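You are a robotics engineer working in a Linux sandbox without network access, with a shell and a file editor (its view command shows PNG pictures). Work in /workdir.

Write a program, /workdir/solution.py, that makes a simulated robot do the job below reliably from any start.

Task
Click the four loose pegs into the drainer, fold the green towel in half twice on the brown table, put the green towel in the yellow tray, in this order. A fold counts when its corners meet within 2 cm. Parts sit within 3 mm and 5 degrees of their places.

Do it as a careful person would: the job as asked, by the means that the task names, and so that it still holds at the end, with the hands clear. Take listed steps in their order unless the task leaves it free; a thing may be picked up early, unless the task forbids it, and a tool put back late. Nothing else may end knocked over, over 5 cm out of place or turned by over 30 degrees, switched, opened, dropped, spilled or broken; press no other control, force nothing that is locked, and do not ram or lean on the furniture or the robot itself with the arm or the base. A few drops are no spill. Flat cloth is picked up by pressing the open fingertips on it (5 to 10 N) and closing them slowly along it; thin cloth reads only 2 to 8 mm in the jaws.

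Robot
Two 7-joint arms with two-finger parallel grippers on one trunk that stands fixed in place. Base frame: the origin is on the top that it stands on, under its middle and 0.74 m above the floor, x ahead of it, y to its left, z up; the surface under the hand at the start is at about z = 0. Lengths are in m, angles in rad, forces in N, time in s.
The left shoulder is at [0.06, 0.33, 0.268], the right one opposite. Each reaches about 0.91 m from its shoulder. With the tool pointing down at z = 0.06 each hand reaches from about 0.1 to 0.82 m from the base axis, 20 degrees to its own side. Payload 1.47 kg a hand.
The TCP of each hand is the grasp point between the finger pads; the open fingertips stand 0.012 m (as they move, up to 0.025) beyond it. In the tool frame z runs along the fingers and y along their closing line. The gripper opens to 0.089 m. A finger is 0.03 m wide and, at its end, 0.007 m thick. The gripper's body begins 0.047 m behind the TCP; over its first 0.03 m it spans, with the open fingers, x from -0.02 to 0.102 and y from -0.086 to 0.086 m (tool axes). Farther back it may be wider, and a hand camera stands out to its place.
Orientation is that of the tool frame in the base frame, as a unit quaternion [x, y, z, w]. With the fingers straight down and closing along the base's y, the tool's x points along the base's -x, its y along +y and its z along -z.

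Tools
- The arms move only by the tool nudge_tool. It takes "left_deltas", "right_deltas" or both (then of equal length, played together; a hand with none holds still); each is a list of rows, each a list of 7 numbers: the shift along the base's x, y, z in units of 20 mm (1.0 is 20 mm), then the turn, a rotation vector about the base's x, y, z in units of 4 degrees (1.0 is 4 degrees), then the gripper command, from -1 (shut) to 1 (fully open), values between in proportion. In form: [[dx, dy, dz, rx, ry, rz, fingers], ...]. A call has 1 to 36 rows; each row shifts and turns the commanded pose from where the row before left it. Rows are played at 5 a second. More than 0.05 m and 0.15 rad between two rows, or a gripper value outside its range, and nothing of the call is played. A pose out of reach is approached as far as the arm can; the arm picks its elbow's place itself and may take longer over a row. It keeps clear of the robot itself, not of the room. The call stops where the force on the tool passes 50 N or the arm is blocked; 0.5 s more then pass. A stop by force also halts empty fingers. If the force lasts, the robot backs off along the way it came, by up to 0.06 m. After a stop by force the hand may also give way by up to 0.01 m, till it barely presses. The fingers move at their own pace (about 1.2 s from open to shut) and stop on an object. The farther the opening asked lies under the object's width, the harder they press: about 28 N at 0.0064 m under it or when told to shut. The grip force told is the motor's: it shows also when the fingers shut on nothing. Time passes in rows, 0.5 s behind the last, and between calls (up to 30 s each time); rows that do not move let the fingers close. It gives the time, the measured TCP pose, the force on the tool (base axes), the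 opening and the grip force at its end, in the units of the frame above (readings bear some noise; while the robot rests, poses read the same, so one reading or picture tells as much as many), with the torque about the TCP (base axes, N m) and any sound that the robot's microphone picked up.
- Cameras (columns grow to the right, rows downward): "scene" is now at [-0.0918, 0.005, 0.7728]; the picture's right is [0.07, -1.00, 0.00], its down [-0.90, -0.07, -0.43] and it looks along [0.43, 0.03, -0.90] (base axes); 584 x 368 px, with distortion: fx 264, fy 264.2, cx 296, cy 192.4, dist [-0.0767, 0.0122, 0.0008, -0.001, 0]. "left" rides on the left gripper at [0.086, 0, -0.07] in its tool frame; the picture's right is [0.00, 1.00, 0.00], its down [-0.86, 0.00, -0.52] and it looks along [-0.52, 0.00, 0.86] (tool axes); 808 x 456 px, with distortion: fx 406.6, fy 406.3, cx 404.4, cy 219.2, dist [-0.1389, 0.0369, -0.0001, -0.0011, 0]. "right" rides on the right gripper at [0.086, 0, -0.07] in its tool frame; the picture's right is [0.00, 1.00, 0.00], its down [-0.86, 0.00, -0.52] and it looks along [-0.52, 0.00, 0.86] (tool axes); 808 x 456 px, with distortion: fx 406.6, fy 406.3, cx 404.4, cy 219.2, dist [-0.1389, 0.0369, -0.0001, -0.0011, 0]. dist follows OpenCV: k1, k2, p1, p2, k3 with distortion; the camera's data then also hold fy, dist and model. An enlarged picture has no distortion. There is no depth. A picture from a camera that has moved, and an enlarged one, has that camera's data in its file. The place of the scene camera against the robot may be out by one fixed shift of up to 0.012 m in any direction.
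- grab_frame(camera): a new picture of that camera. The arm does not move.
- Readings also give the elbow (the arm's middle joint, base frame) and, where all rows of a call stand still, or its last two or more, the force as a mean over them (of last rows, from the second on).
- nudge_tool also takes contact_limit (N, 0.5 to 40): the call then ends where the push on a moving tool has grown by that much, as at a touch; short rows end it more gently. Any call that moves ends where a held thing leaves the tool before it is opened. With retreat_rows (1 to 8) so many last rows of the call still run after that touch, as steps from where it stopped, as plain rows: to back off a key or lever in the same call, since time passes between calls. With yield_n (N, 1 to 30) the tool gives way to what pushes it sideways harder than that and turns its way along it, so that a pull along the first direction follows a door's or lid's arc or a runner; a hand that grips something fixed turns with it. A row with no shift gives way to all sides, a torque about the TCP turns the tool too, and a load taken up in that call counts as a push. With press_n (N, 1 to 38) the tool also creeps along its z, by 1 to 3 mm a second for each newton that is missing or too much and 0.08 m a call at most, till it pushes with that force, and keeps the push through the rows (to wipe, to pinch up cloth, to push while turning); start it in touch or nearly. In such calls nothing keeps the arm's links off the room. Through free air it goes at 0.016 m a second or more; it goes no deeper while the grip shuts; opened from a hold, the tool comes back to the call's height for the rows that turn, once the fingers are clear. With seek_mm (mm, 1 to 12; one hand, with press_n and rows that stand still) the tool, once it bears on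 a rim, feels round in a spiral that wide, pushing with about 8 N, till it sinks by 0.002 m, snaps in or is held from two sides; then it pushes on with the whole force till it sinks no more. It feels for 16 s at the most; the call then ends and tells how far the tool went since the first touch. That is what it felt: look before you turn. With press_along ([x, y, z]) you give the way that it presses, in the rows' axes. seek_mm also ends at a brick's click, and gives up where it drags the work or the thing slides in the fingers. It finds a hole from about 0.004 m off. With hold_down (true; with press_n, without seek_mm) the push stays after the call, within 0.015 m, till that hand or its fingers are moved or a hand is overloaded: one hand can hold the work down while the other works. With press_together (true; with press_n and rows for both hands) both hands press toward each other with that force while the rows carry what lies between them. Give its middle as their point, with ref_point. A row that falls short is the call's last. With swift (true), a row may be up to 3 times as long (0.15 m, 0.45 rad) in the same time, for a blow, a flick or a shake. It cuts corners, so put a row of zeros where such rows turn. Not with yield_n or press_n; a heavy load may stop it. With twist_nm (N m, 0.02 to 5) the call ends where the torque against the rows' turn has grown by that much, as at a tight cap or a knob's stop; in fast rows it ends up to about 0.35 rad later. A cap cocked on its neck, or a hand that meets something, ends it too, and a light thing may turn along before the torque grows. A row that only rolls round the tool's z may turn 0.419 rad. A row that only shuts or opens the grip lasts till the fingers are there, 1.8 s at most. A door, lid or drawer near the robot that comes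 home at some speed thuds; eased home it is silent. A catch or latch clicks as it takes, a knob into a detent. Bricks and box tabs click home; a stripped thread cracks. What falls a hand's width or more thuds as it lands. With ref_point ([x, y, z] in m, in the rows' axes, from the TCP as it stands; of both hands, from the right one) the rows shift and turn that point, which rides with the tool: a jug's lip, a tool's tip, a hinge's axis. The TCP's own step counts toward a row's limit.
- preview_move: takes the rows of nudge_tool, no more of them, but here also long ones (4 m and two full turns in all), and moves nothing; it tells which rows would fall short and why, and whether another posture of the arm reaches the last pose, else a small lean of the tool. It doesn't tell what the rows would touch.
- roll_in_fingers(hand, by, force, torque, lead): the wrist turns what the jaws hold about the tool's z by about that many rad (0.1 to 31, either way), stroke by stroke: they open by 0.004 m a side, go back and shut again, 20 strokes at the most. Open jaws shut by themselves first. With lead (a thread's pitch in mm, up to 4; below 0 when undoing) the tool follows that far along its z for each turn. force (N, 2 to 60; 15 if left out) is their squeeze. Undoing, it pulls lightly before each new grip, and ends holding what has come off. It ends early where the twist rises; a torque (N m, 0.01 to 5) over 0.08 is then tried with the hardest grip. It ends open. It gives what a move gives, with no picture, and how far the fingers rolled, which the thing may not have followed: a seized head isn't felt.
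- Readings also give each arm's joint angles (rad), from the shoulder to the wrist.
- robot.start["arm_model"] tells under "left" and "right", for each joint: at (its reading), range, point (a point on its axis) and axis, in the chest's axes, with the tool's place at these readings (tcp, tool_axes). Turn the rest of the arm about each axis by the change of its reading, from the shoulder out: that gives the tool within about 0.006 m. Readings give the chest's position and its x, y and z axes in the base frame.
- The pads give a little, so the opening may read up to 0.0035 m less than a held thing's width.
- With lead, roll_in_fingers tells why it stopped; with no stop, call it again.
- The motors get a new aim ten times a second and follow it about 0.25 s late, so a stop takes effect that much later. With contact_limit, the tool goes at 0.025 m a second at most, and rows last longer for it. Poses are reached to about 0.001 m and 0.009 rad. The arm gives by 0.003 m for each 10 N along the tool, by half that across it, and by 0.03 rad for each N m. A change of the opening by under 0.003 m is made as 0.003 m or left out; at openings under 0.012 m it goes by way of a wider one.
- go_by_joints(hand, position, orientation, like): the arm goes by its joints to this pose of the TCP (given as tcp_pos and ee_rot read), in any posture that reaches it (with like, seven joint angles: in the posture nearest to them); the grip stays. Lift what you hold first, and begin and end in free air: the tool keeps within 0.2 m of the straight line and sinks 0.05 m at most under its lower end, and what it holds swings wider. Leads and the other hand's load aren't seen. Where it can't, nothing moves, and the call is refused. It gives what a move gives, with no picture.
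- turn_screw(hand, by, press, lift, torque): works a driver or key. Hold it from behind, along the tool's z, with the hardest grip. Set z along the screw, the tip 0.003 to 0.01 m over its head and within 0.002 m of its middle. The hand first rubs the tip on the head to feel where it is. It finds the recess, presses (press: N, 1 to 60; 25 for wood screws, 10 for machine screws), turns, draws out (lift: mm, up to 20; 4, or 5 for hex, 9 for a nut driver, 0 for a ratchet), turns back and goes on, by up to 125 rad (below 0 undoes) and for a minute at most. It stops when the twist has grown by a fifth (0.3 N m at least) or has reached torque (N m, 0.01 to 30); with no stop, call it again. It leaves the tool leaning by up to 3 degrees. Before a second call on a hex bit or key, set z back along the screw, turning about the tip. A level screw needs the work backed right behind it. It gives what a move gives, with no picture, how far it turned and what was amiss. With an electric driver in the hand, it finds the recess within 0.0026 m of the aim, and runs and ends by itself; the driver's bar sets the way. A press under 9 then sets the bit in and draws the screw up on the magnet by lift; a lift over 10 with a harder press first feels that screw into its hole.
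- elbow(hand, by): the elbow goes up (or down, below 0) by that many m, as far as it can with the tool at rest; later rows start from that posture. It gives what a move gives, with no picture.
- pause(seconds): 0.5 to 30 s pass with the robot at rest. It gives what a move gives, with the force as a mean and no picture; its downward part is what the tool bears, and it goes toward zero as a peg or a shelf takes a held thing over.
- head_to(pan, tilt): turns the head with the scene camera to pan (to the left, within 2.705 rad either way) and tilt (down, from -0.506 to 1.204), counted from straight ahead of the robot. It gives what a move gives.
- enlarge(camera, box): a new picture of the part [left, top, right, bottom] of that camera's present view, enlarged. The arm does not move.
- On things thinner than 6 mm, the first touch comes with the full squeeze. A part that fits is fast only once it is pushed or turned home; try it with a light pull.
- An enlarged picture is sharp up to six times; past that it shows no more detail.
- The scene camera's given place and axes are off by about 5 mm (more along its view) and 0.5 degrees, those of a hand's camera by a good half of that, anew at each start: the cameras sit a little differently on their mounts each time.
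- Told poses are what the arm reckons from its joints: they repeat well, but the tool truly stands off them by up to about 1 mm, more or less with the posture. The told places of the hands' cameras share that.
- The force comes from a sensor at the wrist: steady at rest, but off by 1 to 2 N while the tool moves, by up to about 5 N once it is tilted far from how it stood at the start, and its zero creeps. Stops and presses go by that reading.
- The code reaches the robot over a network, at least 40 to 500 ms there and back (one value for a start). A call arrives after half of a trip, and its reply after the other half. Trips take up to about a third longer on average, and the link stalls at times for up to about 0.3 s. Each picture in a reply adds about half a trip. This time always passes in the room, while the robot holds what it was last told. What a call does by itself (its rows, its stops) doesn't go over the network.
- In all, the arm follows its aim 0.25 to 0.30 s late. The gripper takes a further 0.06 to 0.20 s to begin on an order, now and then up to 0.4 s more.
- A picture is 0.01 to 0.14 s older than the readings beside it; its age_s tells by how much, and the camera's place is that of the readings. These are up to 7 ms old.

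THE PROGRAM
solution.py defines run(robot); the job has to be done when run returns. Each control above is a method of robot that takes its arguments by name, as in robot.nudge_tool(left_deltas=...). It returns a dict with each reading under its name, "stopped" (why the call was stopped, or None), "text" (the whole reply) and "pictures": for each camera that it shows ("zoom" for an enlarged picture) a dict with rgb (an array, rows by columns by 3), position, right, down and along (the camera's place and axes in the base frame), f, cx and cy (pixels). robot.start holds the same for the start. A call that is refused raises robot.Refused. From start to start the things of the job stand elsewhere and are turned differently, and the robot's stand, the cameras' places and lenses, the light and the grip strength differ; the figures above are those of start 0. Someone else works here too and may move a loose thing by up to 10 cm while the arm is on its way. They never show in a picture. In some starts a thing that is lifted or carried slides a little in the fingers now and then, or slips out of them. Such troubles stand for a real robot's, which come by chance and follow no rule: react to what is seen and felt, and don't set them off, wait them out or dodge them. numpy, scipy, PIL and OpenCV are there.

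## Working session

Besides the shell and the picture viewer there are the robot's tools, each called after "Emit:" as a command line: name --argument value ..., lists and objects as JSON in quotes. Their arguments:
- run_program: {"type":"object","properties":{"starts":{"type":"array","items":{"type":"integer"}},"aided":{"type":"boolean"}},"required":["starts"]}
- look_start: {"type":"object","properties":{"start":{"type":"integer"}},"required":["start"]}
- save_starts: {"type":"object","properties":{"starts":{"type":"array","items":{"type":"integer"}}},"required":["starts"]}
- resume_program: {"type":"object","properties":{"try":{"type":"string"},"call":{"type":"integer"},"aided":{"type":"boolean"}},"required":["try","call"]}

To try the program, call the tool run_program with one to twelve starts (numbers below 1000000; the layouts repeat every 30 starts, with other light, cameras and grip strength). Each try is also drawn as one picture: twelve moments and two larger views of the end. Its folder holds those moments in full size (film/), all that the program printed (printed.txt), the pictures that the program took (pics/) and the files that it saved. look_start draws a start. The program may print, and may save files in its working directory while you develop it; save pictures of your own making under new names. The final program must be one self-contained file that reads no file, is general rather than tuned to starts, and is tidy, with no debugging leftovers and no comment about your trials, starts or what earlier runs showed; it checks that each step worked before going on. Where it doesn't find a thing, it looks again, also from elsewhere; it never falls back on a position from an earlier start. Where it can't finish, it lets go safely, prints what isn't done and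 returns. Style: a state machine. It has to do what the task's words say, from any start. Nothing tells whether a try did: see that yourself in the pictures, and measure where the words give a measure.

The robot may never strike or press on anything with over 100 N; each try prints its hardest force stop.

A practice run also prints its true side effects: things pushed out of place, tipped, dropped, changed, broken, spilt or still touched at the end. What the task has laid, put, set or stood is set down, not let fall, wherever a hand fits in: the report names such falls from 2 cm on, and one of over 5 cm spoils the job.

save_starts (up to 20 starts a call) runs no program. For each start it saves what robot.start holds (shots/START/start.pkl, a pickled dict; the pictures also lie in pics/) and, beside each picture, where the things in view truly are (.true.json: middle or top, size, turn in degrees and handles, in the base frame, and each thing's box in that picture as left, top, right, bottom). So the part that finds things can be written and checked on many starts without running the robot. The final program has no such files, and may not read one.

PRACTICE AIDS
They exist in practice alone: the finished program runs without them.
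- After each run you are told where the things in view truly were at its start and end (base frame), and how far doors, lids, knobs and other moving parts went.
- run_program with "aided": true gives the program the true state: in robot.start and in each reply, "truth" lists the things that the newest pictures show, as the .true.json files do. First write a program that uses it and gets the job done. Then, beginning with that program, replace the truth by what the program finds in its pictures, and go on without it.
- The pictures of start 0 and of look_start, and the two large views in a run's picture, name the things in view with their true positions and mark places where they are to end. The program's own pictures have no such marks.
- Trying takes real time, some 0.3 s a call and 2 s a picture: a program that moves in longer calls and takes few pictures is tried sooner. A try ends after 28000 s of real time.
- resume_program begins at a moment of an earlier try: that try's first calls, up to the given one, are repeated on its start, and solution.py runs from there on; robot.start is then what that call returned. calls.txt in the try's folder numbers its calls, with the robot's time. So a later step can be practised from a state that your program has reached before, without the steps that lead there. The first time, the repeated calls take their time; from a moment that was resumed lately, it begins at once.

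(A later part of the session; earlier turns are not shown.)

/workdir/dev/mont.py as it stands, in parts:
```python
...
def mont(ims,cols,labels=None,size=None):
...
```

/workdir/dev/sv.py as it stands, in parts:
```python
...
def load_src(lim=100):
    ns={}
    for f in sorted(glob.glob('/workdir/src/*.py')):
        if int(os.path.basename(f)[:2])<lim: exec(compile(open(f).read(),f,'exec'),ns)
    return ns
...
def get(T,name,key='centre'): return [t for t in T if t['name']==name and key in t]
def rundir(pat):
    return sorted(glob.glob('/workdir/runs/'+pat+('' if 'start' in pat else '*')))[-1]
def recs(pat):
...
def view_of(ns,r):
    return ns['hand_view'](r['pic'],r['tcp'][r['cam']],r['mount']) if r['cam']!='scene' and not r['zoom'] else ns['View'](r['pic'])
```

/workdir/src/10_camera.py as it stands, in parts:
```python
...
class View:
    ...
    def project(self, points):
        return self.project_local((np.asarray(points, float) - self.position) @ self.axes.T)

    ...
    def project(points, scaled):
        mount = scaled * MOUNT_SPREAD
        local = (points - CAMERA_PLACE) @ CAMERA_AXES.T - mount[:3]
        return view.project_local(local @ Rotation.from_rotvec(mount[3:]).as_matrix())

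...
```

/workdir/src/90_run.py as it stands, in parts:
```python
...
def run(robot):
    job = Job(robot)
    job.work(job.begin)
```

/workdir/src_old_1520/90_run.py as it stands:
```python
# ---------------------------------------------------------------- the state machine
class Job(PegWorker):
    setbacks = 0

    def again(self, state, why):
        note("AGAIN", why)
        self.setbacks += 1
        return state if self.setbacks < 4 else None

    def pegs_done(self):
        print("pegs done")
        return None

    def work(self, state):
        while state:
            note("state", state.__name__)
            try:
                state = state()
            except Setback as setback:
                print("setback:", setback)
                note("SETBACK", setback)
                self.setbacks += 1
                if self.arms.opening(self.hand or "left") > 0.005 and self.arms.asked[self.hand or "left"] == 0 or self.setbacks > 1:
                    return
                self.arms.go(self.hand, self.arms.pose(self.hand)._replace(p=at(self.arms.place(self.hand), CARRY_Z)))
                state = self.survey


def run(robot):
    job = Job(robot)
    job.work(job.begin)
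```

```bash
cd /workdir; cat src/65_fold.py src/90_run.py dev/x_cloth.py dev/rec.py
```

```text
# ---------------------------------------------------------------- the job: folding the towel
LAID_Z = 0.036
# From a hanging fold's touch-down to its place: the share of the way that is left, and the share of the height.
TRAILING = ((1.0, 1.0), (0.72, 0.82), (0.42, 0.52), (0.15, 0.16), (0.0, 0.0))
OVERHANG = 0.033            # the once folded towel's end is laid this far over the tray's rim, to be taken by its faces
END_GRIP = 0.05             # where that end is taken, from its corners
END_OPENING, END_LEAN = 0.036, np.radians(47)
STAYS = 0.155               # this much of the towel stays on the table, which brings the second fold just over the rim


def trailing(end, back, hang, drag):
    """Places for a hand that lays what hangs from it down behind itself."""
    run, top = hang - TIPS + drag, hang + 0.004
    return [at(end + run * back, top + 0.04), *(at(end + left * run * back, LAID_Z + high * (top - LAID_Z))
                                                for left, high in TRAILING)]


def pad_at(place, az, lean, toward, opening):
    """The pose that has the tip of the lower pad at that place, the fingers slanting toward a direction."""
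    back, upper = at(-np.sin(lean) * toward, np.cos(lean)), at(np.cos(lean) * toward, np.sin(lean))
    reach = np.interp(opening, (0.0, 0.045, MAX_OPENING), (TIPS, 0.0215, 0.012))
    return Pose(place + reach * back + opening / 2 * upper, az, lean * toward)


class Folder(Spreader):
    """The states that fold the towel twice and lay it in the tray."""

    def __init__(self, robot):
        super().__init__(robot)
        self.doubts = 0         # how often the towel has looked flat to the head, but not from close by

    def look_down(self, hand, xy, az):
        above = easy(hand, at(xy, 0.17), az)
        self.move_over({hand: above})
        self.arms.go(hand, above, opening=ASTRIDE, slack=0.02)
        return self.arms.look(hand)

    def astride_middle(self, hand, edge):
        """The hand on the towel's middle line at the short edge on its side; None unless that edge lies straight."""
        inward, along = -SIDE[hand] * direction(edge.yaw), across(direction(edge.yaw))
        corner = edge.centre - edge.size[0] / 2 * inward
        cloth = cloth_near(self.look_down(hand, corner + 0.11 * along, heading(inward)), corner + 0.11 * along, 0.2)
        corner = corner + (cloth.edge(corner, inward, along, (0.03, 0.08)) + FRINGE) * along
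        if np.isnan(corner).any():
            return None
        middle, runs = TOWEL[1] / 2, np.arange(0.03, 0.3, 0.002)
        inside = cloth.edge(corner, along, inward, (middle - 0.02, middle + 0.02), 0.035)
        stripe = cloth.stripe(corner + 0.01 * inward, along, inward, middle - 0.025, middle + 0.02)
        depth = runs[np.argmin(cloth.profile(cloth.mask, corner, along, inward, runs, (0.03, 0.045, 0.06)) > 0.5)]
        note("end", hand, corner, "stripe", stripe, "depth", depth, "inside", inside)
        if not (abs(stripe - middle) < 0.011 and depth > 0.208 - 0.008 * self.doubts and np.isfinite(inside)):
            return None
        xy = corner + stripe_side(middle, stripe) * along + (inside + HEM_INSIDE) * inward
        return Pose(at(xy, TIPS), heading(inward)) if self.hand_fits(hand, xy, heading(inward), ASTRIDE) else None

    def size_up(self):
        """Looks at how the towel lies. If it is flat, both hands take its middle line; else it is spread further."""
        cloth = self.find_towel()
        edge = cloth.far_edge()
        note("edge", tuple(edge), cloth.area)
        if abs(edge.size[0] - TOWEL[0]) < 0.025 and edge.size[1] > 0.25 and cloth.area > 0.068:
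            self.slide_tray(self.tray_aside)
            poses = {hand: self.astride_middle(hand, edge) for hand in HANDS}
            if all(poses.values()) and not (FORCE_REGRIP and not self.doubts):
                if self.nip(poses):
                    return self.fold_once
                self.let_go(*HANDS)
                return self.size_up
            self.doubts += 1
            self.park(*HANDS)
        return self.take_corner(cloth)

    def fold_once(self):
        """Lifts the towel by its middle line and trails it down double, one end on the tray's rim."""
        arms, side = self.arms, SIDE[self.tray_hand]
        half = np.array([0.0, self.span() / 2 + 0.0015, 0.0])
        self.together({hand: easy(hand, at(arms.place(hand), 0.18), arms.pose(hand).az) for hand in HANDS}, step=0.015)
        arms.look("left")
        end = self.tray.centre - (0.058, side * (TRAY_SIZE[0] / 2 - OVERHANG + HEM_INSIDE + half[1]))
        way = [{hand: easy(hand, place + SIDE[hand] * half + (hand == self.tray_hand) * 0.026 * UP, -SIDE[hand] * np.pi / 2)
                for hand in HANDS} for place in trailing(end, direction(0.0), TOWEL[1] / 2 + 0.013, 0.055)]
        way = [{hand: pose._replace(p=pose.p - at(TIPS * pose.lean, 0.0)) for hand, pose in stage.items()} for stage in way]
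        self.together(way[0], step=0.02)
        self.check_holds(*HANDS)
        arms.look("scene")
        self.together(*way[1:], step=0.012)
        self.check_holds(*HANDS)
        arms.ease_fingers(dict.fromkeys(HANDS, direction(0.0)), np.linspace(0.005, 0.054, 8))
        return self.fold_twice

    def lying_box(self):
        """The rectangle of the folded towel's part that lies flat on the table, pointing away from the tray."""
        cloth = self.from_above(self.tray_hand, self.spot(-0.11, 0.1 * SIDE[self.tray_hand], 0.0)[:2])
        part = self.tray.outside(cloth.outline) > 0.05
        box = cloth.box(part if part.any() else slice(None), np.pi / 2)
        note("box", tuple(box))
        if abs(box.size[1] - 2 * FRINGE - TOWEL[1] / 2) > 0.018:
            raise Setback("the towel did not fold as it should")
        return box._replace(yaw=box.yaw - np.pi * (self.tray_hand == "left"))

    def find_end(self, hand, corner, inward, beside, z):
        """The place on an end of the folded towel, at height z, that lies that far beside the corner at its far edge."""
        along = across(inward) * -np.sign(across(inward)[0])
        view = self.look_down(hand, corner + 0.04 * along + 0.02 * inward, heading(-along))
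        side, end = (cloth_near(view, corner, 0.15, height) for height in (z / 2, z))
        corner = corner + (side.edge(corner, inward, along, (0.015, 0.055), 0.035) + FRINGE + beside) * along
        place = corner + (end.edge(corner, along, inward, (-0.035, 0.015), 0.04) + FRINGE) * inward
        note("end", hand, place)
        if np.isnan(place).any():
            raise Setback("the folded towel's end was not found")
        return place

    def rim_under(self, place, toward):
        """Where the line through a place leaves the tray in that direction."""
        points = place + np.arange(-0.45, 0.1, 0.0005)[:, None] * toward
        inside = points[self.tray.outside(points) < 0]
        if not len(inside):
            raise Setback("the towel does not lie in line with the tray")
        return inside[-1]

    def find_overhang(self, beside, height):
        """A place on the end that overhangs the tray's rim, the place of the rim there, and the way along the towel."""
        hand = self.tray_hand
        self.park(OTHER[hand])
        box = self.lying_box()
        toward = direction(box.yaw)
        corner = self.rim_under(box.centre, toward) - 0.015 * toward + box.size[1] / 2 * SIDE[hand] * across(toward)
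        end = self.find_end(hand, corner, toward, beside, height)
        rim = self.rim_under(end, toward)
        note("overhang", (rim - end) @ toward)
        if not 0.004 < (rim - end) @ toward < 0.04:
            raise Setback("the towel's end does not lie on the tray's rim")
        return end, rim, toward

    def take_end(self, rim, toward):
        """Slips the lower finger under the end that overhangs the rim, and closes on it while lifting it."""
        arms, hand = self.arms, self.tray_hand
        start, az = rim - 0.006 * toward, heading(SIDE[hand] * across(toward))
        arms.go(hand, *(pad_at(at(start - 0.04 * toward, z), az, END_LEAN, toward, END_OPENING) for z in (0.08, 0.0135)),
                step=0.025, opening=END_OPENING)
        arms.go(hand, pad_at(at(start, 0.0135), az, END_LEAN, toward, END_OPENING), step=0.008)
        arms.look(hand)
        arms.steer(hand, [(pad_at(at(start + 0.004 * share ** 3 * toward, 0.0135 + 0.014 * share), az, END_LEAN, toward, width), width)
                          for share, width in zip(np.linspace(0, 1, 9)[1:], np.linspace(END_OPENING, GENTLE, 9)[1:])])
        arms.grip({hand: 0.0})
        note("end held", arms.opening(hand))
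        arms.look(hand); note_truth(arms)
        self.check_holds(hand)

    def fold_twice(self):
        """Draws the towel over the rim by half, and turns that half back over on to the other end."""
        arms, hand = self.arms, self.tray_hand
        end, rim, toward = self.find_overhang(END_GRIP, TRAY_RIM + 0.003)
        self.take_end(rim, toward)
        az, depth = heading(SIDE[hand] * across(toward)), distance(end, rim)
        corner = rim + STAYS * toward + END_GRIP * SIDE[hand] * across(toward)
        pull = 0.197 - depth
        for _ in range(3):
            arms.go(hand, pad_at(at(rim - 0.9 * pull * toward, 0.026 + 0.42 * pull), az, np.radians(35), toward, 0.003), step=0.012)
            goal = self.find_end(OTHER[hand], corner, -toward, END_GRIP, 0.003)
            excess = (goal - rim) @ toward - STAYS
            note("excess", excess); note_truth(arms)
            if excess < 0.004:
                break
            pull += 0.6 * excess
        self.park(OTHER[hand])
        arms.look(hand)
        self.check_holds(hand)
        toward = unit(goal - rim)
        az, last = heading(SIDE[hand] * across(toward)), np.radians(20)
        stop = goal - (depth + 0.007) * toward
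        hinge, radius = at(goal - 0.166 * toward, 0.025), TOWEL[0] / 2 - depth - 0.005
        way = [pad_at(hinge + radius * at(-np.sin(lean) * toward, np.cos(lean)), az, 0.55 * lean, toward, 0.003)
               for lean in np.radians([40, 20, 0, -20])] + [pad_at(at(stop, 0.024), az, -last, toward, 0.003)]
        arms.go(hand, *way, step=0.015)
        arms.look(hand); note_truth(arms)
        self.check_holds(hand)
        arms.grip({hand: 0.014})
        arms.go(hand, arms.shifted(hand, at(0.03 * toward, 0.0)), arms.shifted(hand, at(0.04 * toward, 0.03)), step=0.008)
        arms.look(hand); note_truth(arms)
        return self.carry

    def carry(self):
        """Takes the folded towel by its last fold and draws it over the rim into the tray."""
        arms, hand = self.arms, self.tray_hand
        end, rim, toward = self.find_overhang(TOWEL[1] / 4, TRAY_RIM + 0.008)
        self.take_end(rim, toward)
        arms.go(hand, arms.shifted(hand, 0.008 * UP))
        back = direction(self.tray.yaw) * np.sign(direction(self.tray.yaw) @ toward)
        az, depth = heading(SIDE[hand] * across(back)), distance(end, rim)
        way = [pad_at(at(self.tray.centre + run * back, z), az, np.radians(lean), back, 0.005)
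               for run, z, lean in ((0.06, 0.036, 40), (-0.03, 0.03, 40), (depth - 0.09, 0.014, 30))]
        arms.go(hand, *way, step=0.012)
        arms.look(hand); note_truth(arms)
        self.check_holds(hand)
        arms.steer(hand, [(pad_at(at(self.tray.centre + (depth - 0.09) * back, 0.014), az, np.radians(30), back, width), width)
                          for width in (0.012, 0.02, 0.028)])
        arms.go(hand, arms.shifted(hand, at(-0.014 * back, 0.006)), arms.shifted(hand, at(-0.035 * back, 0.06)), step=0.008)
        return self.check_towel

    def check_towel(self):
        """Looks whether the towel lies in the tray, and has the size that two good folds give."""
        view = self.look_at_tray()
        cloth = cloth_near(view, self.tray.centre, 0.24, TRAY_FLOOR + 0.005)
        box = cloth.box(slice(None), self.tray.yaw)
        note("packet", tuple(box), cloth.area, self.tray.outside(cloth.outline).max()); note_truth(self.arms)
        if cloth.area < 0.015 or self.tray.outside(cloth.outline).max() > 0.005:
            raise Setback("the towel does not lie in the tray")
        if (np.abs(box.size - 2 * FRINGE - TOWEL / 2) > 0.02).any():
            raise Setback("the towel in the tray is not neatly folded")
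        return self.towel_done

    def put_down(self):
        """After a setback: lays down the towel if it is held, and lets go."""
        arms = self.arms
        for hand in HANDS:
            self.firm_up(hand)
        holding = [hand for hand in HANDS if self.holds(hand)]
        if any(arms.place(hand)[2] > 0.13 for hand in holding):
            if len(holding) == 2:
                self.trail(min(self.span(), 0.34))
            else:
                self.holder = holding[0]
                self.let_go(OTHER[self.holder])
                self.draw_out()
        if len(holding) == 1 and arms.place(holding[0])[2] > 0.07:
            arms.go(holding[0], self.in_lane(holding[0], 0.17, 0.06), step=0.03)
        self.let_go(*HANDS)
        return self.make_room
# ---------------------------------------------------------------- the state machine
TIME_LIMIT, SETBACK_LIMIT = 2400.0, 14


class Job(PegWorker, Folder):
    """Each state is a method that does one step, checks it and returns the next state."""

    def __init__(self, robot):
        super().__init__(robot)
        self.undone = ["the pegs are not all clicked into the drainer", "the towel does not lie folded twice in the tray"]
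        self.recovery = self.begin      # the state that follows a setback
        self.setbacks = 0

    def count_sockets(self):
        self.recovery = self.clear_peg_hand
        return super().count_sockets()

    def pegs_done(self):
        self.undone.pop(0)
        self.recovery = self.put_down
        return self.make_room

    def towel_done(self):
        self.undone.pop(0)
        self.recovery, self.setbacks = self.tidy_up, SETBACK_LIMIT - 2
        return self.tidy_up

    def tidy_up(self):
        """Slides the tray back to where it stood, a little short of the arm's base, and takes the hands away."""
        if self.tray_home:
            home = self.tray_home
            self.slide_tray(home._replace(centre=home.centre + 0.01 * unit(home.centre - BASE[self.tray_hand])))
        self.park(*HANDS)
        return None

    def give_up(self):
        """Sets down what is held and clears away as far as that can be done."""
        set_down = self.put_peg_back if len(self.undone) == 2 and self.holds_peg() else self.put_down
        for step in (set_down, self.tidy_up):
            try:
                step()
            except Setback as setback:
                print("while clearing away:", setback)

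    def work(self, state):
        start = self.arms.reading["t"]
        while state:
            self.trace(state)
            try:
                state = state()
            except Setback as setback:
                print("setback:", setback)
                note("SETBACK", setback)
                self.setbacks += 1
                state = self.recovery
            late = state == self.size_up and self.arms.reading["t"] > start + TIME_LIMIT
            if late or self.setbacks > SETBACK_LIMIT:
                state = self.give_up()
        print("not done: " + "; ".join(self.undone) if self.undone else "done")


def run(robot):
    job = Job(robot)
    job.work(job.begin)
import time as _tm, traceback, base64; _t0=_tm.time()
RESUME=None; FORCE_REGRIP=False; P=dict(); TIME_LIMIT=640; STOP_AT=()
def _plain(v): return ('Box',tuple(v)) if isinstance(v,Box) else ('State',v.__name__) if callable(v) else v
class Dev(Job):
    def trace(self,state):
        note('state',state.__name__,int(_tm.time()-_t0))
        d={k:_plain(v) for k,v in self.__dict__.items() if k not in('arms','head_view')}
        with open('states.pkl','ab') as f: _pk.dump(dict(call=_n[2],state=state.__name__,job=d,mount=self.arms.mount,asked=dict(self.arms.asked)),f)
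        if state.__name__ in('put_down','clear_peg_hand'): self.arms.look('scene'); note_truth(self.arms)
        if state.__name__=='next_peg': P['deaf']=False
        if state.__name__ in STOP_AT: raise SystemExit
    def restore(self):
        s=_pk.loads(base64.b64decode(RESUME[min(RESUME,key=lambda t:abs(t-self.arms.reading['t']))])); _n[2]=s['call']
        self.__dict__.update({k:Box(*v[1]) if isinstance(v,tuple) and v[0]=='Box' else getattr(self,v[1]) if isinstance(v,tuple) and v[0]=='State' else v for k,v in s['job'].items()})
        self.arms.mount,self.arms.asked=s['mount'],s['asked']
        self.arms.call('pause',seconds=.5); self.head_view=self.arms.look('scene'); return getattr(self,s['state'])
DEAF=0.0
def run(robot):
    rng=np.random.default_rng(int(robot.start['pictures']['scene']['rgb'].sum()) if not RESUME else 0); P['deaf']=rng.random()<DEAF
    j=Dev(robot)
    try: j.work(j.restore() if RESUME else j.begin)
    except SystemExit: pass
    except Exception: note(traceback.format_exc())
# development recorder: note() log + every view pickled
import pickle as _pk, os as _os
_log=open('log.txt','w'); _n=[0,0.0,0]; _el=open('elbows.txt','w')
def _fmt(x):
    if isinstance(x,(float,np.floating)): return f'{x:.4g}'
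    if isinstance(x,np.ndarray): return np.array2string(x,precision=4,suppress_small=True,separator=',',max_line_width=999).replace(' ','').replace('\n','')
    if isinstance(x,(tuple,list)): return '('+' '.join(_fmt(y) for y in x)+')'
    if isinstance(x,dict): return '{'+' '.join(f'{k}:{_fmt(y)}' for k,y in x.items())+'}'
    return str(x)
def note(*a): print(f'c{_n[2]} t{_n[1]:.0f} v{_n[0]}',*map(_fmt,a),file=_log,flush=True)
_call=Arms.call
def _rec_call(self,control,**kw):
    _n[2]+=1
    r=_call(self,control,**kw); _n[1]=r.get('t',_n[1])
    if 'left_elbow' in r: print(_n[2],control,*(_fmt(np.round(np.array(r[h+k]),2)) for h in HANDS for k in('_tcp_pos','_elbow','_joint angles')),file=_el,flush=True)
    if r.get('heard') and control!='x': note('heard',r['heard'])
    if r.get('stopped') and 'as much as' not in r['stopped']: note('stopped',r['stopped'])
    if control in('grab_frame','enlarge'):
        _n[0]+=1; cam=kw['camera']; pic=dict(list(r['pictures'].values())[0]); pic['rgb']=cv2.imencode('.jpg',np.ascontiguousarray(pic['rgb']),[cv2.IMWRITE_JPEG_QUALITY,97,cv2.IMWRITE_JPEG_SAMPLING_FACTOR,cv2.IMWRITE_JPEG_SAMPLING_FACTOR_444])[1]
        with open('views.pkl','ab') as f: _pk.dump(dict(n=_n[0],call=_n[2],cam=cam,zoom=control=='enlarge',pic=pic,mount=self.mount.get(cam),tcp={h:self.place(h) for h in HANDS},pose={h:tuple(self.pose(h)) for h in HANDS},w={h:self.opening(h) for h in HANDS},truth=r.get('truth')),f)
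    return r
Arms.call=_rec_call
def own_corners(arms):
    return _last.get('own')
_last={}
_call2=Arms.call
def _truth_call(self,control,**kw):
    r=_call2(self,control,**kw)
    for t in r.get('truth') or []:
        if 'own_corners' in t and control in('grab_frame','enlarge'): _last['own']=np.array(t['own_corners']); _last['t']=t
    return r
Arms.call=_truth_call
def note_truth(arms):
    if 'own' in _last: note('  TRUTH',_last['own'],'open',_last['t'].get('lies_open'),'top',_last['t'].get('top_z'),'tcp',[arms.place(h) for h in HANDS])
def true_near(corner):
    if corner is None or 'own' not in _last: return ''
    d=np.linalg.norm(_last['own'][:,:2]-corner.tip,axis=1); return f'true#{d.argmin()} {d.min()*1000:.0f}mm z{_last["own"][d.argmin(),2]:.3f}'
import time as _tm; _t0=_tm.time()
```

```bash
cd /workdir; python dev/sq.py 063; cat dev/vw.py dev/sq.py dev/tr.py dev/ov.py dev/sv.py dev/tails.py
```

```text
210 !stopped_in_row_1_(right! !stopped_in_row_3_(right! !stopped_in_row_7_(right! !stopped_in_row_6_(right! !the_socket_is_no_longer! !the_socket_is_no_longer! !stopped_in_row_4_(right! !stopped_in_row_5_(right! !stopped_in_row_6_(right! !no_peg_was_found! !no_peg_was_found! !no_peg_was_found! !no_peg_was_found! !no_peg_was_found! !no_peg_was_found!
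211 room SZ h w6.7 T n !the_towel's_tail_could_not! PD room SZ n w2.3 T h w2.3 O s360 SZ n w2.3 T h w2.3 O s380 SZ h w2.3 h w2.3 O s406 E h w2.3 O s350 SZ w2.7/2.3 F1 F2 carry check_towel towel_done tidy_up
214 room SZ h n w8.3 T h w2.4 O s358 !the_towel_slipped_out! PD room SZ n w9.5 T !the_towel's_tail_could_not! PD room SZ h w3.2 T n w7.1 O s359 SZ h w2.4 T n w2.4 O s365 SZ h w2.4 h w2.4 O s409 E h w2.4 O s354
216 room SZ n w6.4 T n w3.5 O s328 SZ h w2.4 T h w3.5 O s369 SZ n w2.4 T h w2.4 O s406 E SZ h w2.4 none T h w2.9 O s387 SZ h w2.4 h w2.4 O s363 SZ h w2.4 T n w4.0 O s348
217 room SZ n w7.3 T n w2.0 O s323 SZ n w0.0 n w0.0 n w1.7 h w2.5 n w2.0 O s334 SZ n !stopped_in_row_1_(left! PD room SZ none h w0.0 h w2.8 h w2.5 O s347 SZ w2.5/2.5 F1 F2 !the_towel_did_not_fold! PD room SZ h w2.5 T h w2.5 O s352 E h w2.5 O s407 E h w2.5 O s348
220 room SZ n w6.3 T !the_towel's_tail_could_not! PD room SZ n w6.3 T !the_towel's_tail_could_not! PD room SZ n w3.2 T !the_towel's_tail_could_not! PD room SZ h w2.4 T !the_towel's_tail_could_not! PD room SZ n w5.6 T !the_towel's_tail_could_not! PD room SZ n n w2.8 T h w2.4 O s390 SZ h w2.4 n w3.2 O s327 E
221 room SZ n w6.1 T h w2.6 O s338 E SZ h w2.6 T !the_towel's_tail_could_not! PD room SZ n w2.6 T n w3.5 O s319 SZ h w2.6 none T !the_towel's_tail_could_not! PD room SZ none h w0.0 h w6.1 T !the_towel's_tail_could_not! PD room SZ h w5.1 T n w0.0 n w11.5 O s336 SZ h w2.6 n w3.5 O s320
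224 room SZ n n w5.3 T h w2.0 O s324 SZ h w2.4 T h w2.4 O s401 E h w2.7 O s351 SZ w2.4/2.4 F1 F2 carry !the_towel_did_not_fold! PD room SZ h w2.4 T h w2.7 O s381 E h w2.4 O s356
225 room SZ n w3.1 T n w12.2 O s376 SZ h w2.4 T n w2.7 O s357 SZ h w2.4 T h w2.4 O s402 E h w2.4 O s351 SZ w2.4/2.4 F1 F2 carry check_towel !the_tray_is_no_longer! PD room !the_tray_is_no_longer! PD room !the_tray_is_no_longer! PD room SZ h h n w4.4 T h w2.7 O s370 E h w2.4 O s337
228 room SZ n w5.3 T h w2.3 O s345 E h w2.3 O s344 SZ h w2.3 h w2.3 O s343 SZ w2.3/0.0 SZ w2.3/3.2 F1 F2 carry !the_towel's_end_does_not! PD room SZ n w0.0 n w2.8 T h w2.3 O s387 E SZ n w12.0 T !stopped_in_row_25_(right! PD room SZ h w3.2 T h w2.1 O s336
231 room SZ none n w3.6 T h w2.4 O s360 E h w2.4 O s348 SZ w2.4/2.4 F1 F2 !the_folded_towel's_end_was! PD !the_left_hand_fell_short! PD room !the_right_hand_fell_short! PD room !the_right_hand_fell_short! PD room !the_right_hand_fell_short! PD room !the_right_hand_fell_short! PD room !the_right_hand_fell_short! PD room !the_right_hand_fell_short! PD room !the_right_hand_fell_short! PD room !the_right_hand_fell_short! PD room !the_right_hand_fell_short! PD room !the_right_hand_fell_short! PD room !the_right_hand_fell_short! PD room !the_right_hand_fell_short! PD room !the_right_hand_fell_short!
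239 room SZ h w0.0 n w3.6 T h w2.4 O s343 SZ h w2.4 T h w2.7 O s385 E h w2.4 O s338 SZ h w2.4 h w2.4 O s350 SZ w2.4/2.4 F1 F2 !the_folded_towel's_end_was! PD !the_right_hand_fell_short! PD room !the_left_hand_fell_short! PD room !the_left_hand_fell_short! PD room !the_left_hand_fell_short! PD room !the_left_hand_fell_short! PD room !the_left_hand_fell_short! PD room !the_left_hand_fell_short! PD room !the_left_hand_fell_short! PD room !the_left_hand_fell_short! PD room !the_left_hand_fell_short! PD room !the_left_hand_fell_short! PD room !the_left_hand_fell_short! PD room !the_left_hand_fell_short! PD room !the_left_hand_fell_short!
# vw.py cols width run:n,n,n run:n ...  -> view/a.png  (true corners marked when known)
from sv import *; from mont import *
ns=load_src(); ims=[];lab=[]; w=int(sys.argv[2])
for a in sys.argv[3:]:
    run,ns_=a.split(':'); R=recs(run); idx=[]
    for n in ns_.split(','): idx+=list(range(int(n.split('-')[0]),int(n.split('-')[-1])+1))
    for n in idx:
        if n in R:
            im=R[n]['pic']['rgb'][:,:,::-1].copy(); k=w/im.shape[1]; im=cv2.resize(im,(w,int(k*im.shape[0])),interpolation=cv2.INTER_AREA)
            for t in R[n].get('truth') or []:
                if 'own_corners' in t:
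                    for i,p in enumerate(view_of(ns,R[n]).project(np.array(t['own_corners']))*k):
                        if abs(p).max()<3000: p=tuple(int(v) for v in p); cv2.circle(im,p,3,(0,0,255),-1); cv2.putText(im,str(i),(p[0]+4,p[1]),0,.45,(255,255,255),1)
            ims.append(im); lab.append(f"{run.split('start')[-1]}:{n} {R[n]['cam']}")
cv2.imwrite('/workdir/view/a.png',mont(ims,int(sys.argv[1]),lab))
# sq.py RUN: one line of states per try
import re,glob,sys
for f in sorted(glob.glob(f'/workdir/runs/{sys.argv[1]}*/log.txt')):
    out=[]; on=False
    for l in open(f):
        p=l.split()
        if len(p)<5: continue
        if p[3]=='state':
            on|=p[4] in('make_room','size_up','take_corner')
            if on: out.append(dict(put_down='PD',fold_once='F1',fold_twice='F2',make_room='room',size_up='SZ',take_corner='C',take_tail='T',open_up='O',take_ear='E').get(p[4],p[4])+(f'[{p[2]}]' if len(sys.argv)>2 else ''))
        elif p[3]=='SETBACK': out.append('!'+'_'.join(p[4:9])+'!')
        elif on and p[3]=='nipped': out.append('w'+'/'.join(f'{float(x)*1000:.1f}' for x in re.search(r' w \((.*?)\)',l)[1].split()))
        elif on and p[3]=='corner': out.append('h' if 'True)' in l else 'n' if 'False)' in l else 'none')
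        elif on and p[3]=='stretch': out.append(f's{float(p[4])*1000:.0f}')
        elif 'Traceback' in l: out.append('CRASH')
    print(f.split('/')[-2][9:],' '.join(out))
# tr.py RUN : compact log; true corners as offsets (mm) when they are gathered
import re,glob,sys,numpy as np,itertools
def spread(C): return max(np.linalg.norm(a-b) for a,b in itertools.combinations(C,2))
a=lambda v:'('+' '.join(f'{x:.0f}' for x in v)+')'
for f in sorted(glob.glob(f'/workdir/runs/{sys.argv[1]}*/log.txt')):
    print(f.split('/')[-2]); on=len(sys.argv)<3
    for l in open(f):
        p=l.split()
        if len(p)>4 and p[3]=='state' and len(sys.argv)>2: on=p[4] in sys.argv[2:]
        if not on: continue
        if len(p)>4 and p[3]=='TRUTH':
            C=np.array(eval(p[4]))*1000
            if spread(C)<90: print(' ',p[2],'  T4',*(a(c-[*C[:,:2].mean(0),0]) for c in C),f'3D {spread(C):.0f} xy {spread(C[:,:2]):.0f} top {float(p[8])*1000:.0f} at',a(C.mean(0)[:2]))
            elif np.linalg.norm(C[0]-C[1])<90: print(' ',p[2],'  T2 0-1',a(C[0]-C[1]),'3-2',a(C[3]-C[2]),'z',a(C[:,2]),'at',a(C[0,:2]),a(C[3,:2]))
            else: print(' ',p[2],'  T',*(a(c) for c in C))
        else: print(' ',(l.strip() if len(p)>3 and p[3]=='state' else ' '.join(p[2:]))[:170])
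# ov.py cols size RUN_startS[:from-to] ... : the head's zooms of a try, as top views of the patch with true corners
from sv import *; from mont import *; import re
ns=load_src(); ims=[];lab=[]; w=int(sys.argv[2])
for a in sys.argv[3:]:
    run,*rg=a.split(':'); R=recs(run); lo,hi=map(int,rg[0].split('-')) if rg else (0,999)
    log=open(rundir(run)+'/log.txt').read(); m=re.search(r' plan (\S+) (\S+)',log); far,mid=(float(m[1]),float(m[2])) if m else (.45,0)
    st={}; s=''
    for l in log.splitlines():
        p=l.split()
        if len(p)>4 and p[3]=='state': st[int(p[2][1:])]=p[4]
    zs=[n for n,r in R.items() if r['zoom'] and r['cam']=='scene' and lo<=n<=hi]
    for n in zs:
        r=R[n]; v=view_of(ns,r); s=[x for k,x in st.items() if k<n][-1]
        if n+1 in zs and s in('size_up','tidy_up') and [k for k in st if k<n+1][-1]<n: continue
        k=.62/w; ys=mid+.31-np.arange(w)*k; xs=far+.08-np.arange(int(w*.68))*k
        Y,X=np.meshgrid(ys,xs); px=v.project(np.stack([X,Y,0*X+.002],-1)).astype(np.float32)
        im=cv2.remap(r['pic']['rgb'][:,:,::-1].copy(),px[...,0],px[...,1],cv2.INTER_AREA)
        for t in r.get('truth') or []:
            if 'own_corners' in t:
                for i,c in enumerate(t['own_corners']):
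                    p=(int((ys[0]-c[1])/k),int((xs[0]-c[0])/k))
                    if c[2]<.05: cv2.circle(im,p,2,(0,0,255),-1); cv2.putText(im,str(i),(p[0]+3,p[1]),0,.4,(255,255,255),1)
        ims.append(im); lab.append(f"{run.split('start')[-1]}:{n} {s}")
cv2.imwrite('/workdir/view/a.png',mont(ims,int(sys.argv[1]),lab)); print(len(ims))
import pickle,glob,json,sys,os
sys.path.insert(0,'/workdir/dev')
def load_src(lim=100):
    ns={}
    for f in sorted(glob.glob('/workdir/src/*.py')):
        if int(os.path.basename(f)[:2])<lim: exec(compile(open(f).read(),f,'exec'),ns)
    return ns
def surveys(pat='014'):
    out={}
    for d in glob.glob(f'/workdir/runs/{pat}_start*'):
        if os.path.exists(d+'/survey.pkl'): out[int(d.split('start')[-1])]=pickle.load(open(d+'/survey.pkl','rb'))
    return dict(sorted(out.items()))
def views(ns,sv):
    import numpy as np
    V={}
    for h in ns['HANDS']:
        m=ns['find_mount'](ns['View'](sv[h+'_open']))
        if m is None: print('no mount',h); m=np.zeros(6)
        for k in ('_open','_shut'): V[h+k]=ns['hand_view'](sv[h+k],np.array(sv['reading'][h+'_tcp_pos']),m)
    V['scene']=ns['View'](sv['scene']); return V
def truth(s,extra=()):
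    out=[]
    for f in glob.glob(f'/workdir/shots/{s}/pics/*.true.json'):
        d=json.load(open(f)); out+=d if isinstance(d,list) else d.get('things',[])
    out+=list(extra); u={}
    for t in out: u[t['name']+str(t.get('centre'))]=t
    return list(u.values())
def get(T,name,key='centre'): return [t for t in T if t['name']==name and key in t]
def rundir(pat):
    return sorted(glob.glob('/workdir/runs/'+pat+('' if 'start' in pat else '*')))[-1]
def recs(pat):
    import cv2
    out={}
    with open(rundir(pat)+'/views.pkl','rb') as f:
        while True:
            try: r=pickle.load(f)
            except EOFError: break
            r['pic']['rgb']=cv2.imdecode(r['pic']['rgb'],1); out[r['n']]=r
    return out
def view_of(ns,r):
    return ns['hand_view'](r['pic'],r['tcp'][r['cam']],r['mount']) if r['cam']!='scene' and not r['zoom'] else ns['View'](r['pic'])
import re,glob,sys,numpy as np
for f in sorted(glob.glob(f'/workdir/runs/{sys.argv[1]}*/log.txt')):
    st=None; last=''; out=[]
    for l in open(f):
        p=l.split()
        if len(p)<5: continue
        if p[3]=='plan': mid=float(p[5])
        if p[3]=='state': st=p[4]; first=True
        if p[3]=='corner': last=('h' if 'True)' in l else 'n')+' '.join(l.split()[-3:-1])
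        if p[3]=='TRUTH' and st=='take_tail' and first:
            first=False; C=np.array(eval(p[4])); T=np.array(eval(l.split('tcp')[1].strip().replace(' ',','))); k=T[:,2].argmin(); h=T[k]; s=1 if k==0 else -1
            out.append(f"[{last}] hand {s*(h[1]-mid)*1000:.0f} d "+','.join(f'{np.linalg.norm(c-h)*1000:.0f}' for c in C))
    print(f.split('/')[-2][9:],' | '.join(out))
```

```bash
cd /workdir; grep -n -A6 "state take_tail" runs/063_start220/log.txt | cut -c1-260 | head -60; grep " plan " runs/063*/log.txt | cut -c1-200 | awk -F: '!s[$1]++'
```

```text
62:c136 t217 v28 state take_tail 376
63-c141 t232 v29   TRUTH [[0.319,0.598,0.156],[0.348,0.533,0.044],[0.398,0.322,0.001],[0.391,0.497,0.001]] open 0.18 top 0.2 tcp ([0.3307,0.5607,0.1898] [0.3994,0.1707,0.4001])
64-c142 t235 v29 SETBACK the towel's tail could not be pinched
65-c142 t235 v29 state put_down 460
66-c143 t235 v30   TRUTH [[0.319,0.598,0.156],[0.348,0.533,0.044],[0.398,0.322,0.001],[0.391,0.497,0.001]] open 0.18 top 0.2 tcp ([0.3307,0.5605,0.1898] [0.3599,-0.2208,0.2596])
67-c144 t237 v30 elbow left 0.108 [-0.0409,0.3859,0.542] [-0.01,0.341,0.557] [0.,-0.0001,-0.0002]
68-c147 t250 v30 state make_room 519
--
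78:c168 t287 v34 state take_tail 629
79-c173 t301 v35   TRUTH [[0.317,0.609,0.143],[0.388,0.568,0.089],[0.369,0.336,0.005],[0.392,0.494,0.001]] open 0.21 top 0.199 tcp ([0.3305,0.5607,0.1898] [0.3998,0.1709,0.3995])
80-c174 t304 v35 SETBACK the towel's tail could not be pinched
81-c174 t304 v35 state put_down 698
82-c175 t304 v36   TRUTH [[0.317,0.609,0.143],[0.388,0.568,0.089],[0.369,0.336,0.005],[0.392,0.494,0.001]] open 0.21 top 0.199 tcp ([0.3307,0.5603,0.1896] [0.3605,-0.2192,0.2602])
83-c181 t320 v36 state make_room 781
84-c181 t320 v36 plan 0.4406 0.315 tray ([0.35,0.677] 1.576 [0.26,0.2]) -> [0.3486,0.675]
--
92:c199 t347 v40 state take_tail 835
93-c201 t352 v40 elbow left -0.09503 [-0.0632,0.2519,0.5279] [-0.0659,0.2829,0.5331] [0.0001,0.,-0.0002]
94-c205 t366 v41   TRUTH [[0.428,0.243,0.002],[0.313,0.369,0.001],[0.317,0.572,0.193],[0.341,0.559,0.037]] open 0.32 top 0.193 tcp ([0.33,0.5601,0.1908] [0.3993,0.171,0.3992])
95-c206 t369 v41 SETBACK the towel's tail could not be pinched
96-c206 t369 v41 state put_down 904
97-c207 t369 v42   TRUTH [[0.428,0.243,0.002],[0.313,0.369,0.001],[0.317,0.572,0.192],[0.341,0.559,0.037]] open 0.32 top 0.192 tcp ([0.3301,0.5598,0.1908] [0.3598,-0.2203,0.26])
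98-c210 t374 v42 elbow left 0.08252 [-0.081,0.3751,0.5259] [-0.079,0.3422,0.531] [0.,0.,-0.0003]
--
108:c232 t416 v46 state take_tail 1027
109-c234 t421 v46 elbow left -0.1019 [-0.079,0.2651,0.5229] [-0.0781,0.2851,0.5281] [0.001,0.,0.0004]
110-c238 t433 v47   TRUTH [[0.298,0.62,0.085],[0.372,0.589,0.086],[0.423,0.283,0.006],[0.423,0.318,0.001]] open 0.28 top 0.177 tcp ([0.33,0.5609,0.1894] [0.3995,0.1704,0.3997])
111-c239 t436 v47 SETBACK the towel's tail could not be pinched
112-c239 t436 v47 state put_down 1089
113-c240 t436 v48   TRUTH [[0.298,0.62,0.085],[0.372,0.589,0.086],[0.423,0.283,0.006],[0.423,0.318,0.001]] open 0.28 top 0.177 tcp ([0.3301,0.5607,0.1894] [0.3593,-0.2202,0.2602])
114-c246 t452 v48 state make_room 1146
--
123:c264 t485 v52 state take_tail 1223
124-c267 t494 v52 elbow left -0.1639 [-0.0279,0.19,0.5151] [-0.002,0.318,0.559] [0.0001,0.0001,0.]
125-c270 t502 v53   TRUTH [[0.291,0.548,0.031],[0.276,0.573,0.095],[0.357,0.467,0.009],[0.386,0.312,0.015]] open 0.21 top 0.177 tcp ([0.3311,0.5585,0.1907] [0.3996,0.1702,0.4001])
126-c271 t505 v53 SETBACK the towel's tail could not be pinched
127-c271 t505 v53 state put_down 1292
128-c272 t505 v54   TRUTH [[0.29,0.548,0.031],[0.276,0.573,0.095],[0.357,0.467,0.009],[0.386,0.312,0.015]] open 0.21 top 0.177 tcp ([0.3312,0.5582,0.1907] [0.3599,-0.2202,0.2603])
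129-c278 t522 v54 state make_room 1347
--
139:c301 t558 v59 state take_tail 1422
140-c306 t575 v60   TRUTH [[0.344,0.421,0.001],[0.337,0.214,0.019],[0.28,0.517,0.013],[0.313,0.577,0.17]] open 0.38 top 0.187 tcp ([0.3307,0.5604,0.1906] [0.3989,0.1707,0.4002])
141-c309 t581 v61 corner right ([0.3371,0.2045] 1.511 1.518) ([0.3669,0.2542] 2.284 True) true#1 10mm z0.019
142-c315 t592 v61 nipped (right) (0.0258 0.0046 0.0073) w (0.0024) ([0.3669,0.2557,0.0266])
143-c315 t592 v61 state open_up 1542
144-c316 t594 v61 elbow left 0.08585 [-0.0289,0.3671,0.5502] [-0.017,0.3479,0.5549] [-0.0003,0.0001,-0.0002]
145-c319 t602 v61 stretch 0.3896 (0.0028 0.0024) {left:True right:True} {left:False right:True}
runs/063_start211/log.txt:c104 t128 v23 plan 0.46 0.135 tray ([0.319,0.352] 0.04981 [0.26,0.2]) -> [0.368,0.495]
runs/063_start214/log.txt:c107 t175 v23 plan 0.46 -0.195 tray ([0.294,-0.475] 0.4587 [0.26,0.2]) -> [0.368,-0.555]
runs/063_start216/log.txt:c104 t146 v23 plan 0.4376 0.275 tray ([0.153,0.532] 2.982 [0.26,0.2]) -> [0.3456,0.635]
runs/063_start217/log.txt:c112 t136 v24 plan 0.46 -0.02 tray ([0.284,0.048] 0.1396 [0.26,0.2]) -> [0.368,0.34]
runs/063_start220/log.txt:c104 t150 v23 plan 0.4406 0.315 tray ([0.214,0.543] 0.3591 [0.26,0.2]) -> [0.3486,0.675]
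runs/063_start221/log.txt:c104 t135 v23 plan 0.46 -0.02 tray ([0.26,0.089] 2.872 [0.26,0.2]) -> [0.368,0.34]
runs/063_start224/log.txt:c112 t159 v24 plan 0.4376 0.23 tray ([0.234,0.526] 0.1496 [0.26,0.2]) -> [0.3456,0.59]
runs/063_start225/log.txt:c106 t126 v23 plan 0.46 -0.2 tray ([0.291,-0.442] 0.2593 [0.26,0.2]) -> [0.368,-0.56]
runs/063_start228/log.txt:c104 t130 v23 plan 0.46 -0.08 tray ([0.226,0.017] 0.07981 [0.26,0.2]) -> [0.368,0.28]
runs/063_start231/log.txt:c104 t127 v23 plan 0.46 2.776e-16 tray ([0.247,0.103] 0.1496 [0.26,0.2]) -> [0.368,0.36]
runs/063_start239/log.txt:c104 t178 v23 plan 0.46 -0.095 tray ([0.289,-0.294] 2.573 [0.26,0.2]) -> [0.368,-0.455]
```

```bash
cd /workdir; cat > dev/ov.py <<'E'
# ov.py cols size RUN_startS[:from-to] ... : overviews (hand from above, head zoom in open_up) as top views of the patch with true corners
from sv import *; from mont import *; import re
ns=load_src(); ims=[];lab=[]; w=int(sys.argv[2]); only=os.environ.get('ST','').split()
for a in sys.argv[3:]:
    run,*rg=a.split(':'); R=recs(run); lo,hi=map(int,rg[0].split('-')) if rg else (0,999)
    log=open(rundir(run)+'/log.txt').read(); m=re.search(r' plan (\S+) (\S+)',log); far,mid=(float(m[1]),float(m[2])) if m else (.45,0)
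    st={}; s=''
    for l in log.splitlines():
        p=l.split()
        if len(p)>4 and p[3]=='state': st[int(p[2][1:])]=p[4]
    for n,r in R.items():
        if not lo<=n<=hi: continue
        s=([x for k,x in st.items() if k<n] or ['?'])[-1]
        if only and s not in only: continue
        if not ((r['cam']!='scene' and r['tcp'][r['cam']][2]>.39) or (r['zoom'] and s=='open_up' and only)): continue
        v=view_of(ns,r)
        k=.66/w; ys=mid+.33-np.arange(w)*k; xs=far+.08-np.arange(int(w*.66))*k
        Y,X=np.meshgrid(ys,xs); px=v.project(np.stack([X,Y,0*X+.002],-1)).astype(np.float32)
        im=cv2.remap(r['pic']['rgb'][:,:,::-1].copy(),px[...,0],px[...,1],cv2.INTER_AREA)
        for t in r.get('truth') or []:
            if 'own_corners' in t:
                for i,c in enumerate(t['own_corners']):
                    p=(int((ys[0]-c[1])/k),int((xs[0]-c[0])/k))
                    if c[2]<.05: cv2.circle(im,p,2,(0,0,255),-1); cv2.putText(im,str(i),(p[0]+3,p[1]),0,.4,(255,255,255),1)
        ims.append(im); lab.append(f"{run.split('start')[-1]}:{n} {s}")
cv2.imwrite('/workdir/view/a.png',mont(ims,int(sys.argv[1]),lab)); print(len(ims))
E
cd dev; ST=take_tail python ov.py 7 260 063_start211 063_start214 063_start216 063_start217 063_start220 063_start221 063_start224 063_start225 063_start228 063_start231 063_start239; python tails.py 063
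```

```text
39
210 
211 [htrue#0 65mm] hand 245 d 74,134,307,283 | [ntrue#2 86mm] hand 245 d 328,284,114,98 | [ntrue#1 34mm] hand 245 d 204,55,269,320
214 [ntrue#2 57mm] hand 245 d 320,346,168,49 | [ntrue#3 21mm] hand 245 d 270,253,92,176 | [htrue#0 20mm] hand 245 d 72,84,336,328 | [htrue#3 1mm] hand 245 d 266,365,181,63
216 [ntrue#0 1mm] hand 244 d 69,62,328,249 | [htrue#3 1mm] hand 245 d 293,331,205,60 | [ntrue#0 1mm] hand 245 d 43,225,399,271 | [nright None] hand 245 d 186,43,253,371 | [htrue#2 1mm] hand 245 d 365,320,55,193
217 [ntrue#0 2mm] hand 245 d 47,176,350,262 | [htrue#1 2mm] hand 245 d 60,60,293,285
220 [ntrue#0 19mm] hand 246 d 52,149,312,208 | [ntrue#0 64mm] hand 246 d 69,116,293,209 | [ntrue#2 3mm] hand 245 d 382,270,18,154 | [htrue#1 53mm] hand 246 d 124,115,346,321 | [ntrue#1 83mm] hand 244 d 165,111,205,308 | [ntrue#3 6mm] hand 245 d 236,387,190,32
221 [ntrue#0 18mm] hand 244 d 30,156,314,192 | [htrue#3 2mm] hand 245 d 230,114,194,62 | [ntrue#2 72mm] hand 246 d 284,197,69,118 | [nleft None] hand 245 d 197,58,307,155 | [htrue#2 47mm] hand 245 d 260,276,89,149 | [htrue#1 11mm] hand 244 d 47,62,227,316
224 [ntrue#0 27mm] hand 245 d 73,167,348,207 | [htrue#3 2mm] hand 245 d 265,390,192,61 | [htrue#0 93mm] hand 244 d 193,72,291,385
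225 [ntrue#2 2mm] hand 245 d 313,348,162,74 | [htrue#0 1mm] hand 245 d 61,196,376,292 | [htrue#1 1mm] hand 244 d 189,62,263,384 | [ntrue#1 3mm] hand 245 d 184,20,236,380
228 [ntrue#0 1mm] hand 246 d 48,176,348,230 | [ntrue#1 2mm] hand 244 d 362,222,42,259 | [htrue#0 10mm] hand 244 d 47,200,306,305
231 [ntrue#0 12mm] hand 245 d 70,166,335,211
239 [ntrue#2 26mm] hand 245 d 317,309,98,74 | [htrue#1 5mm] hand 245 d 196,61,305,395
```

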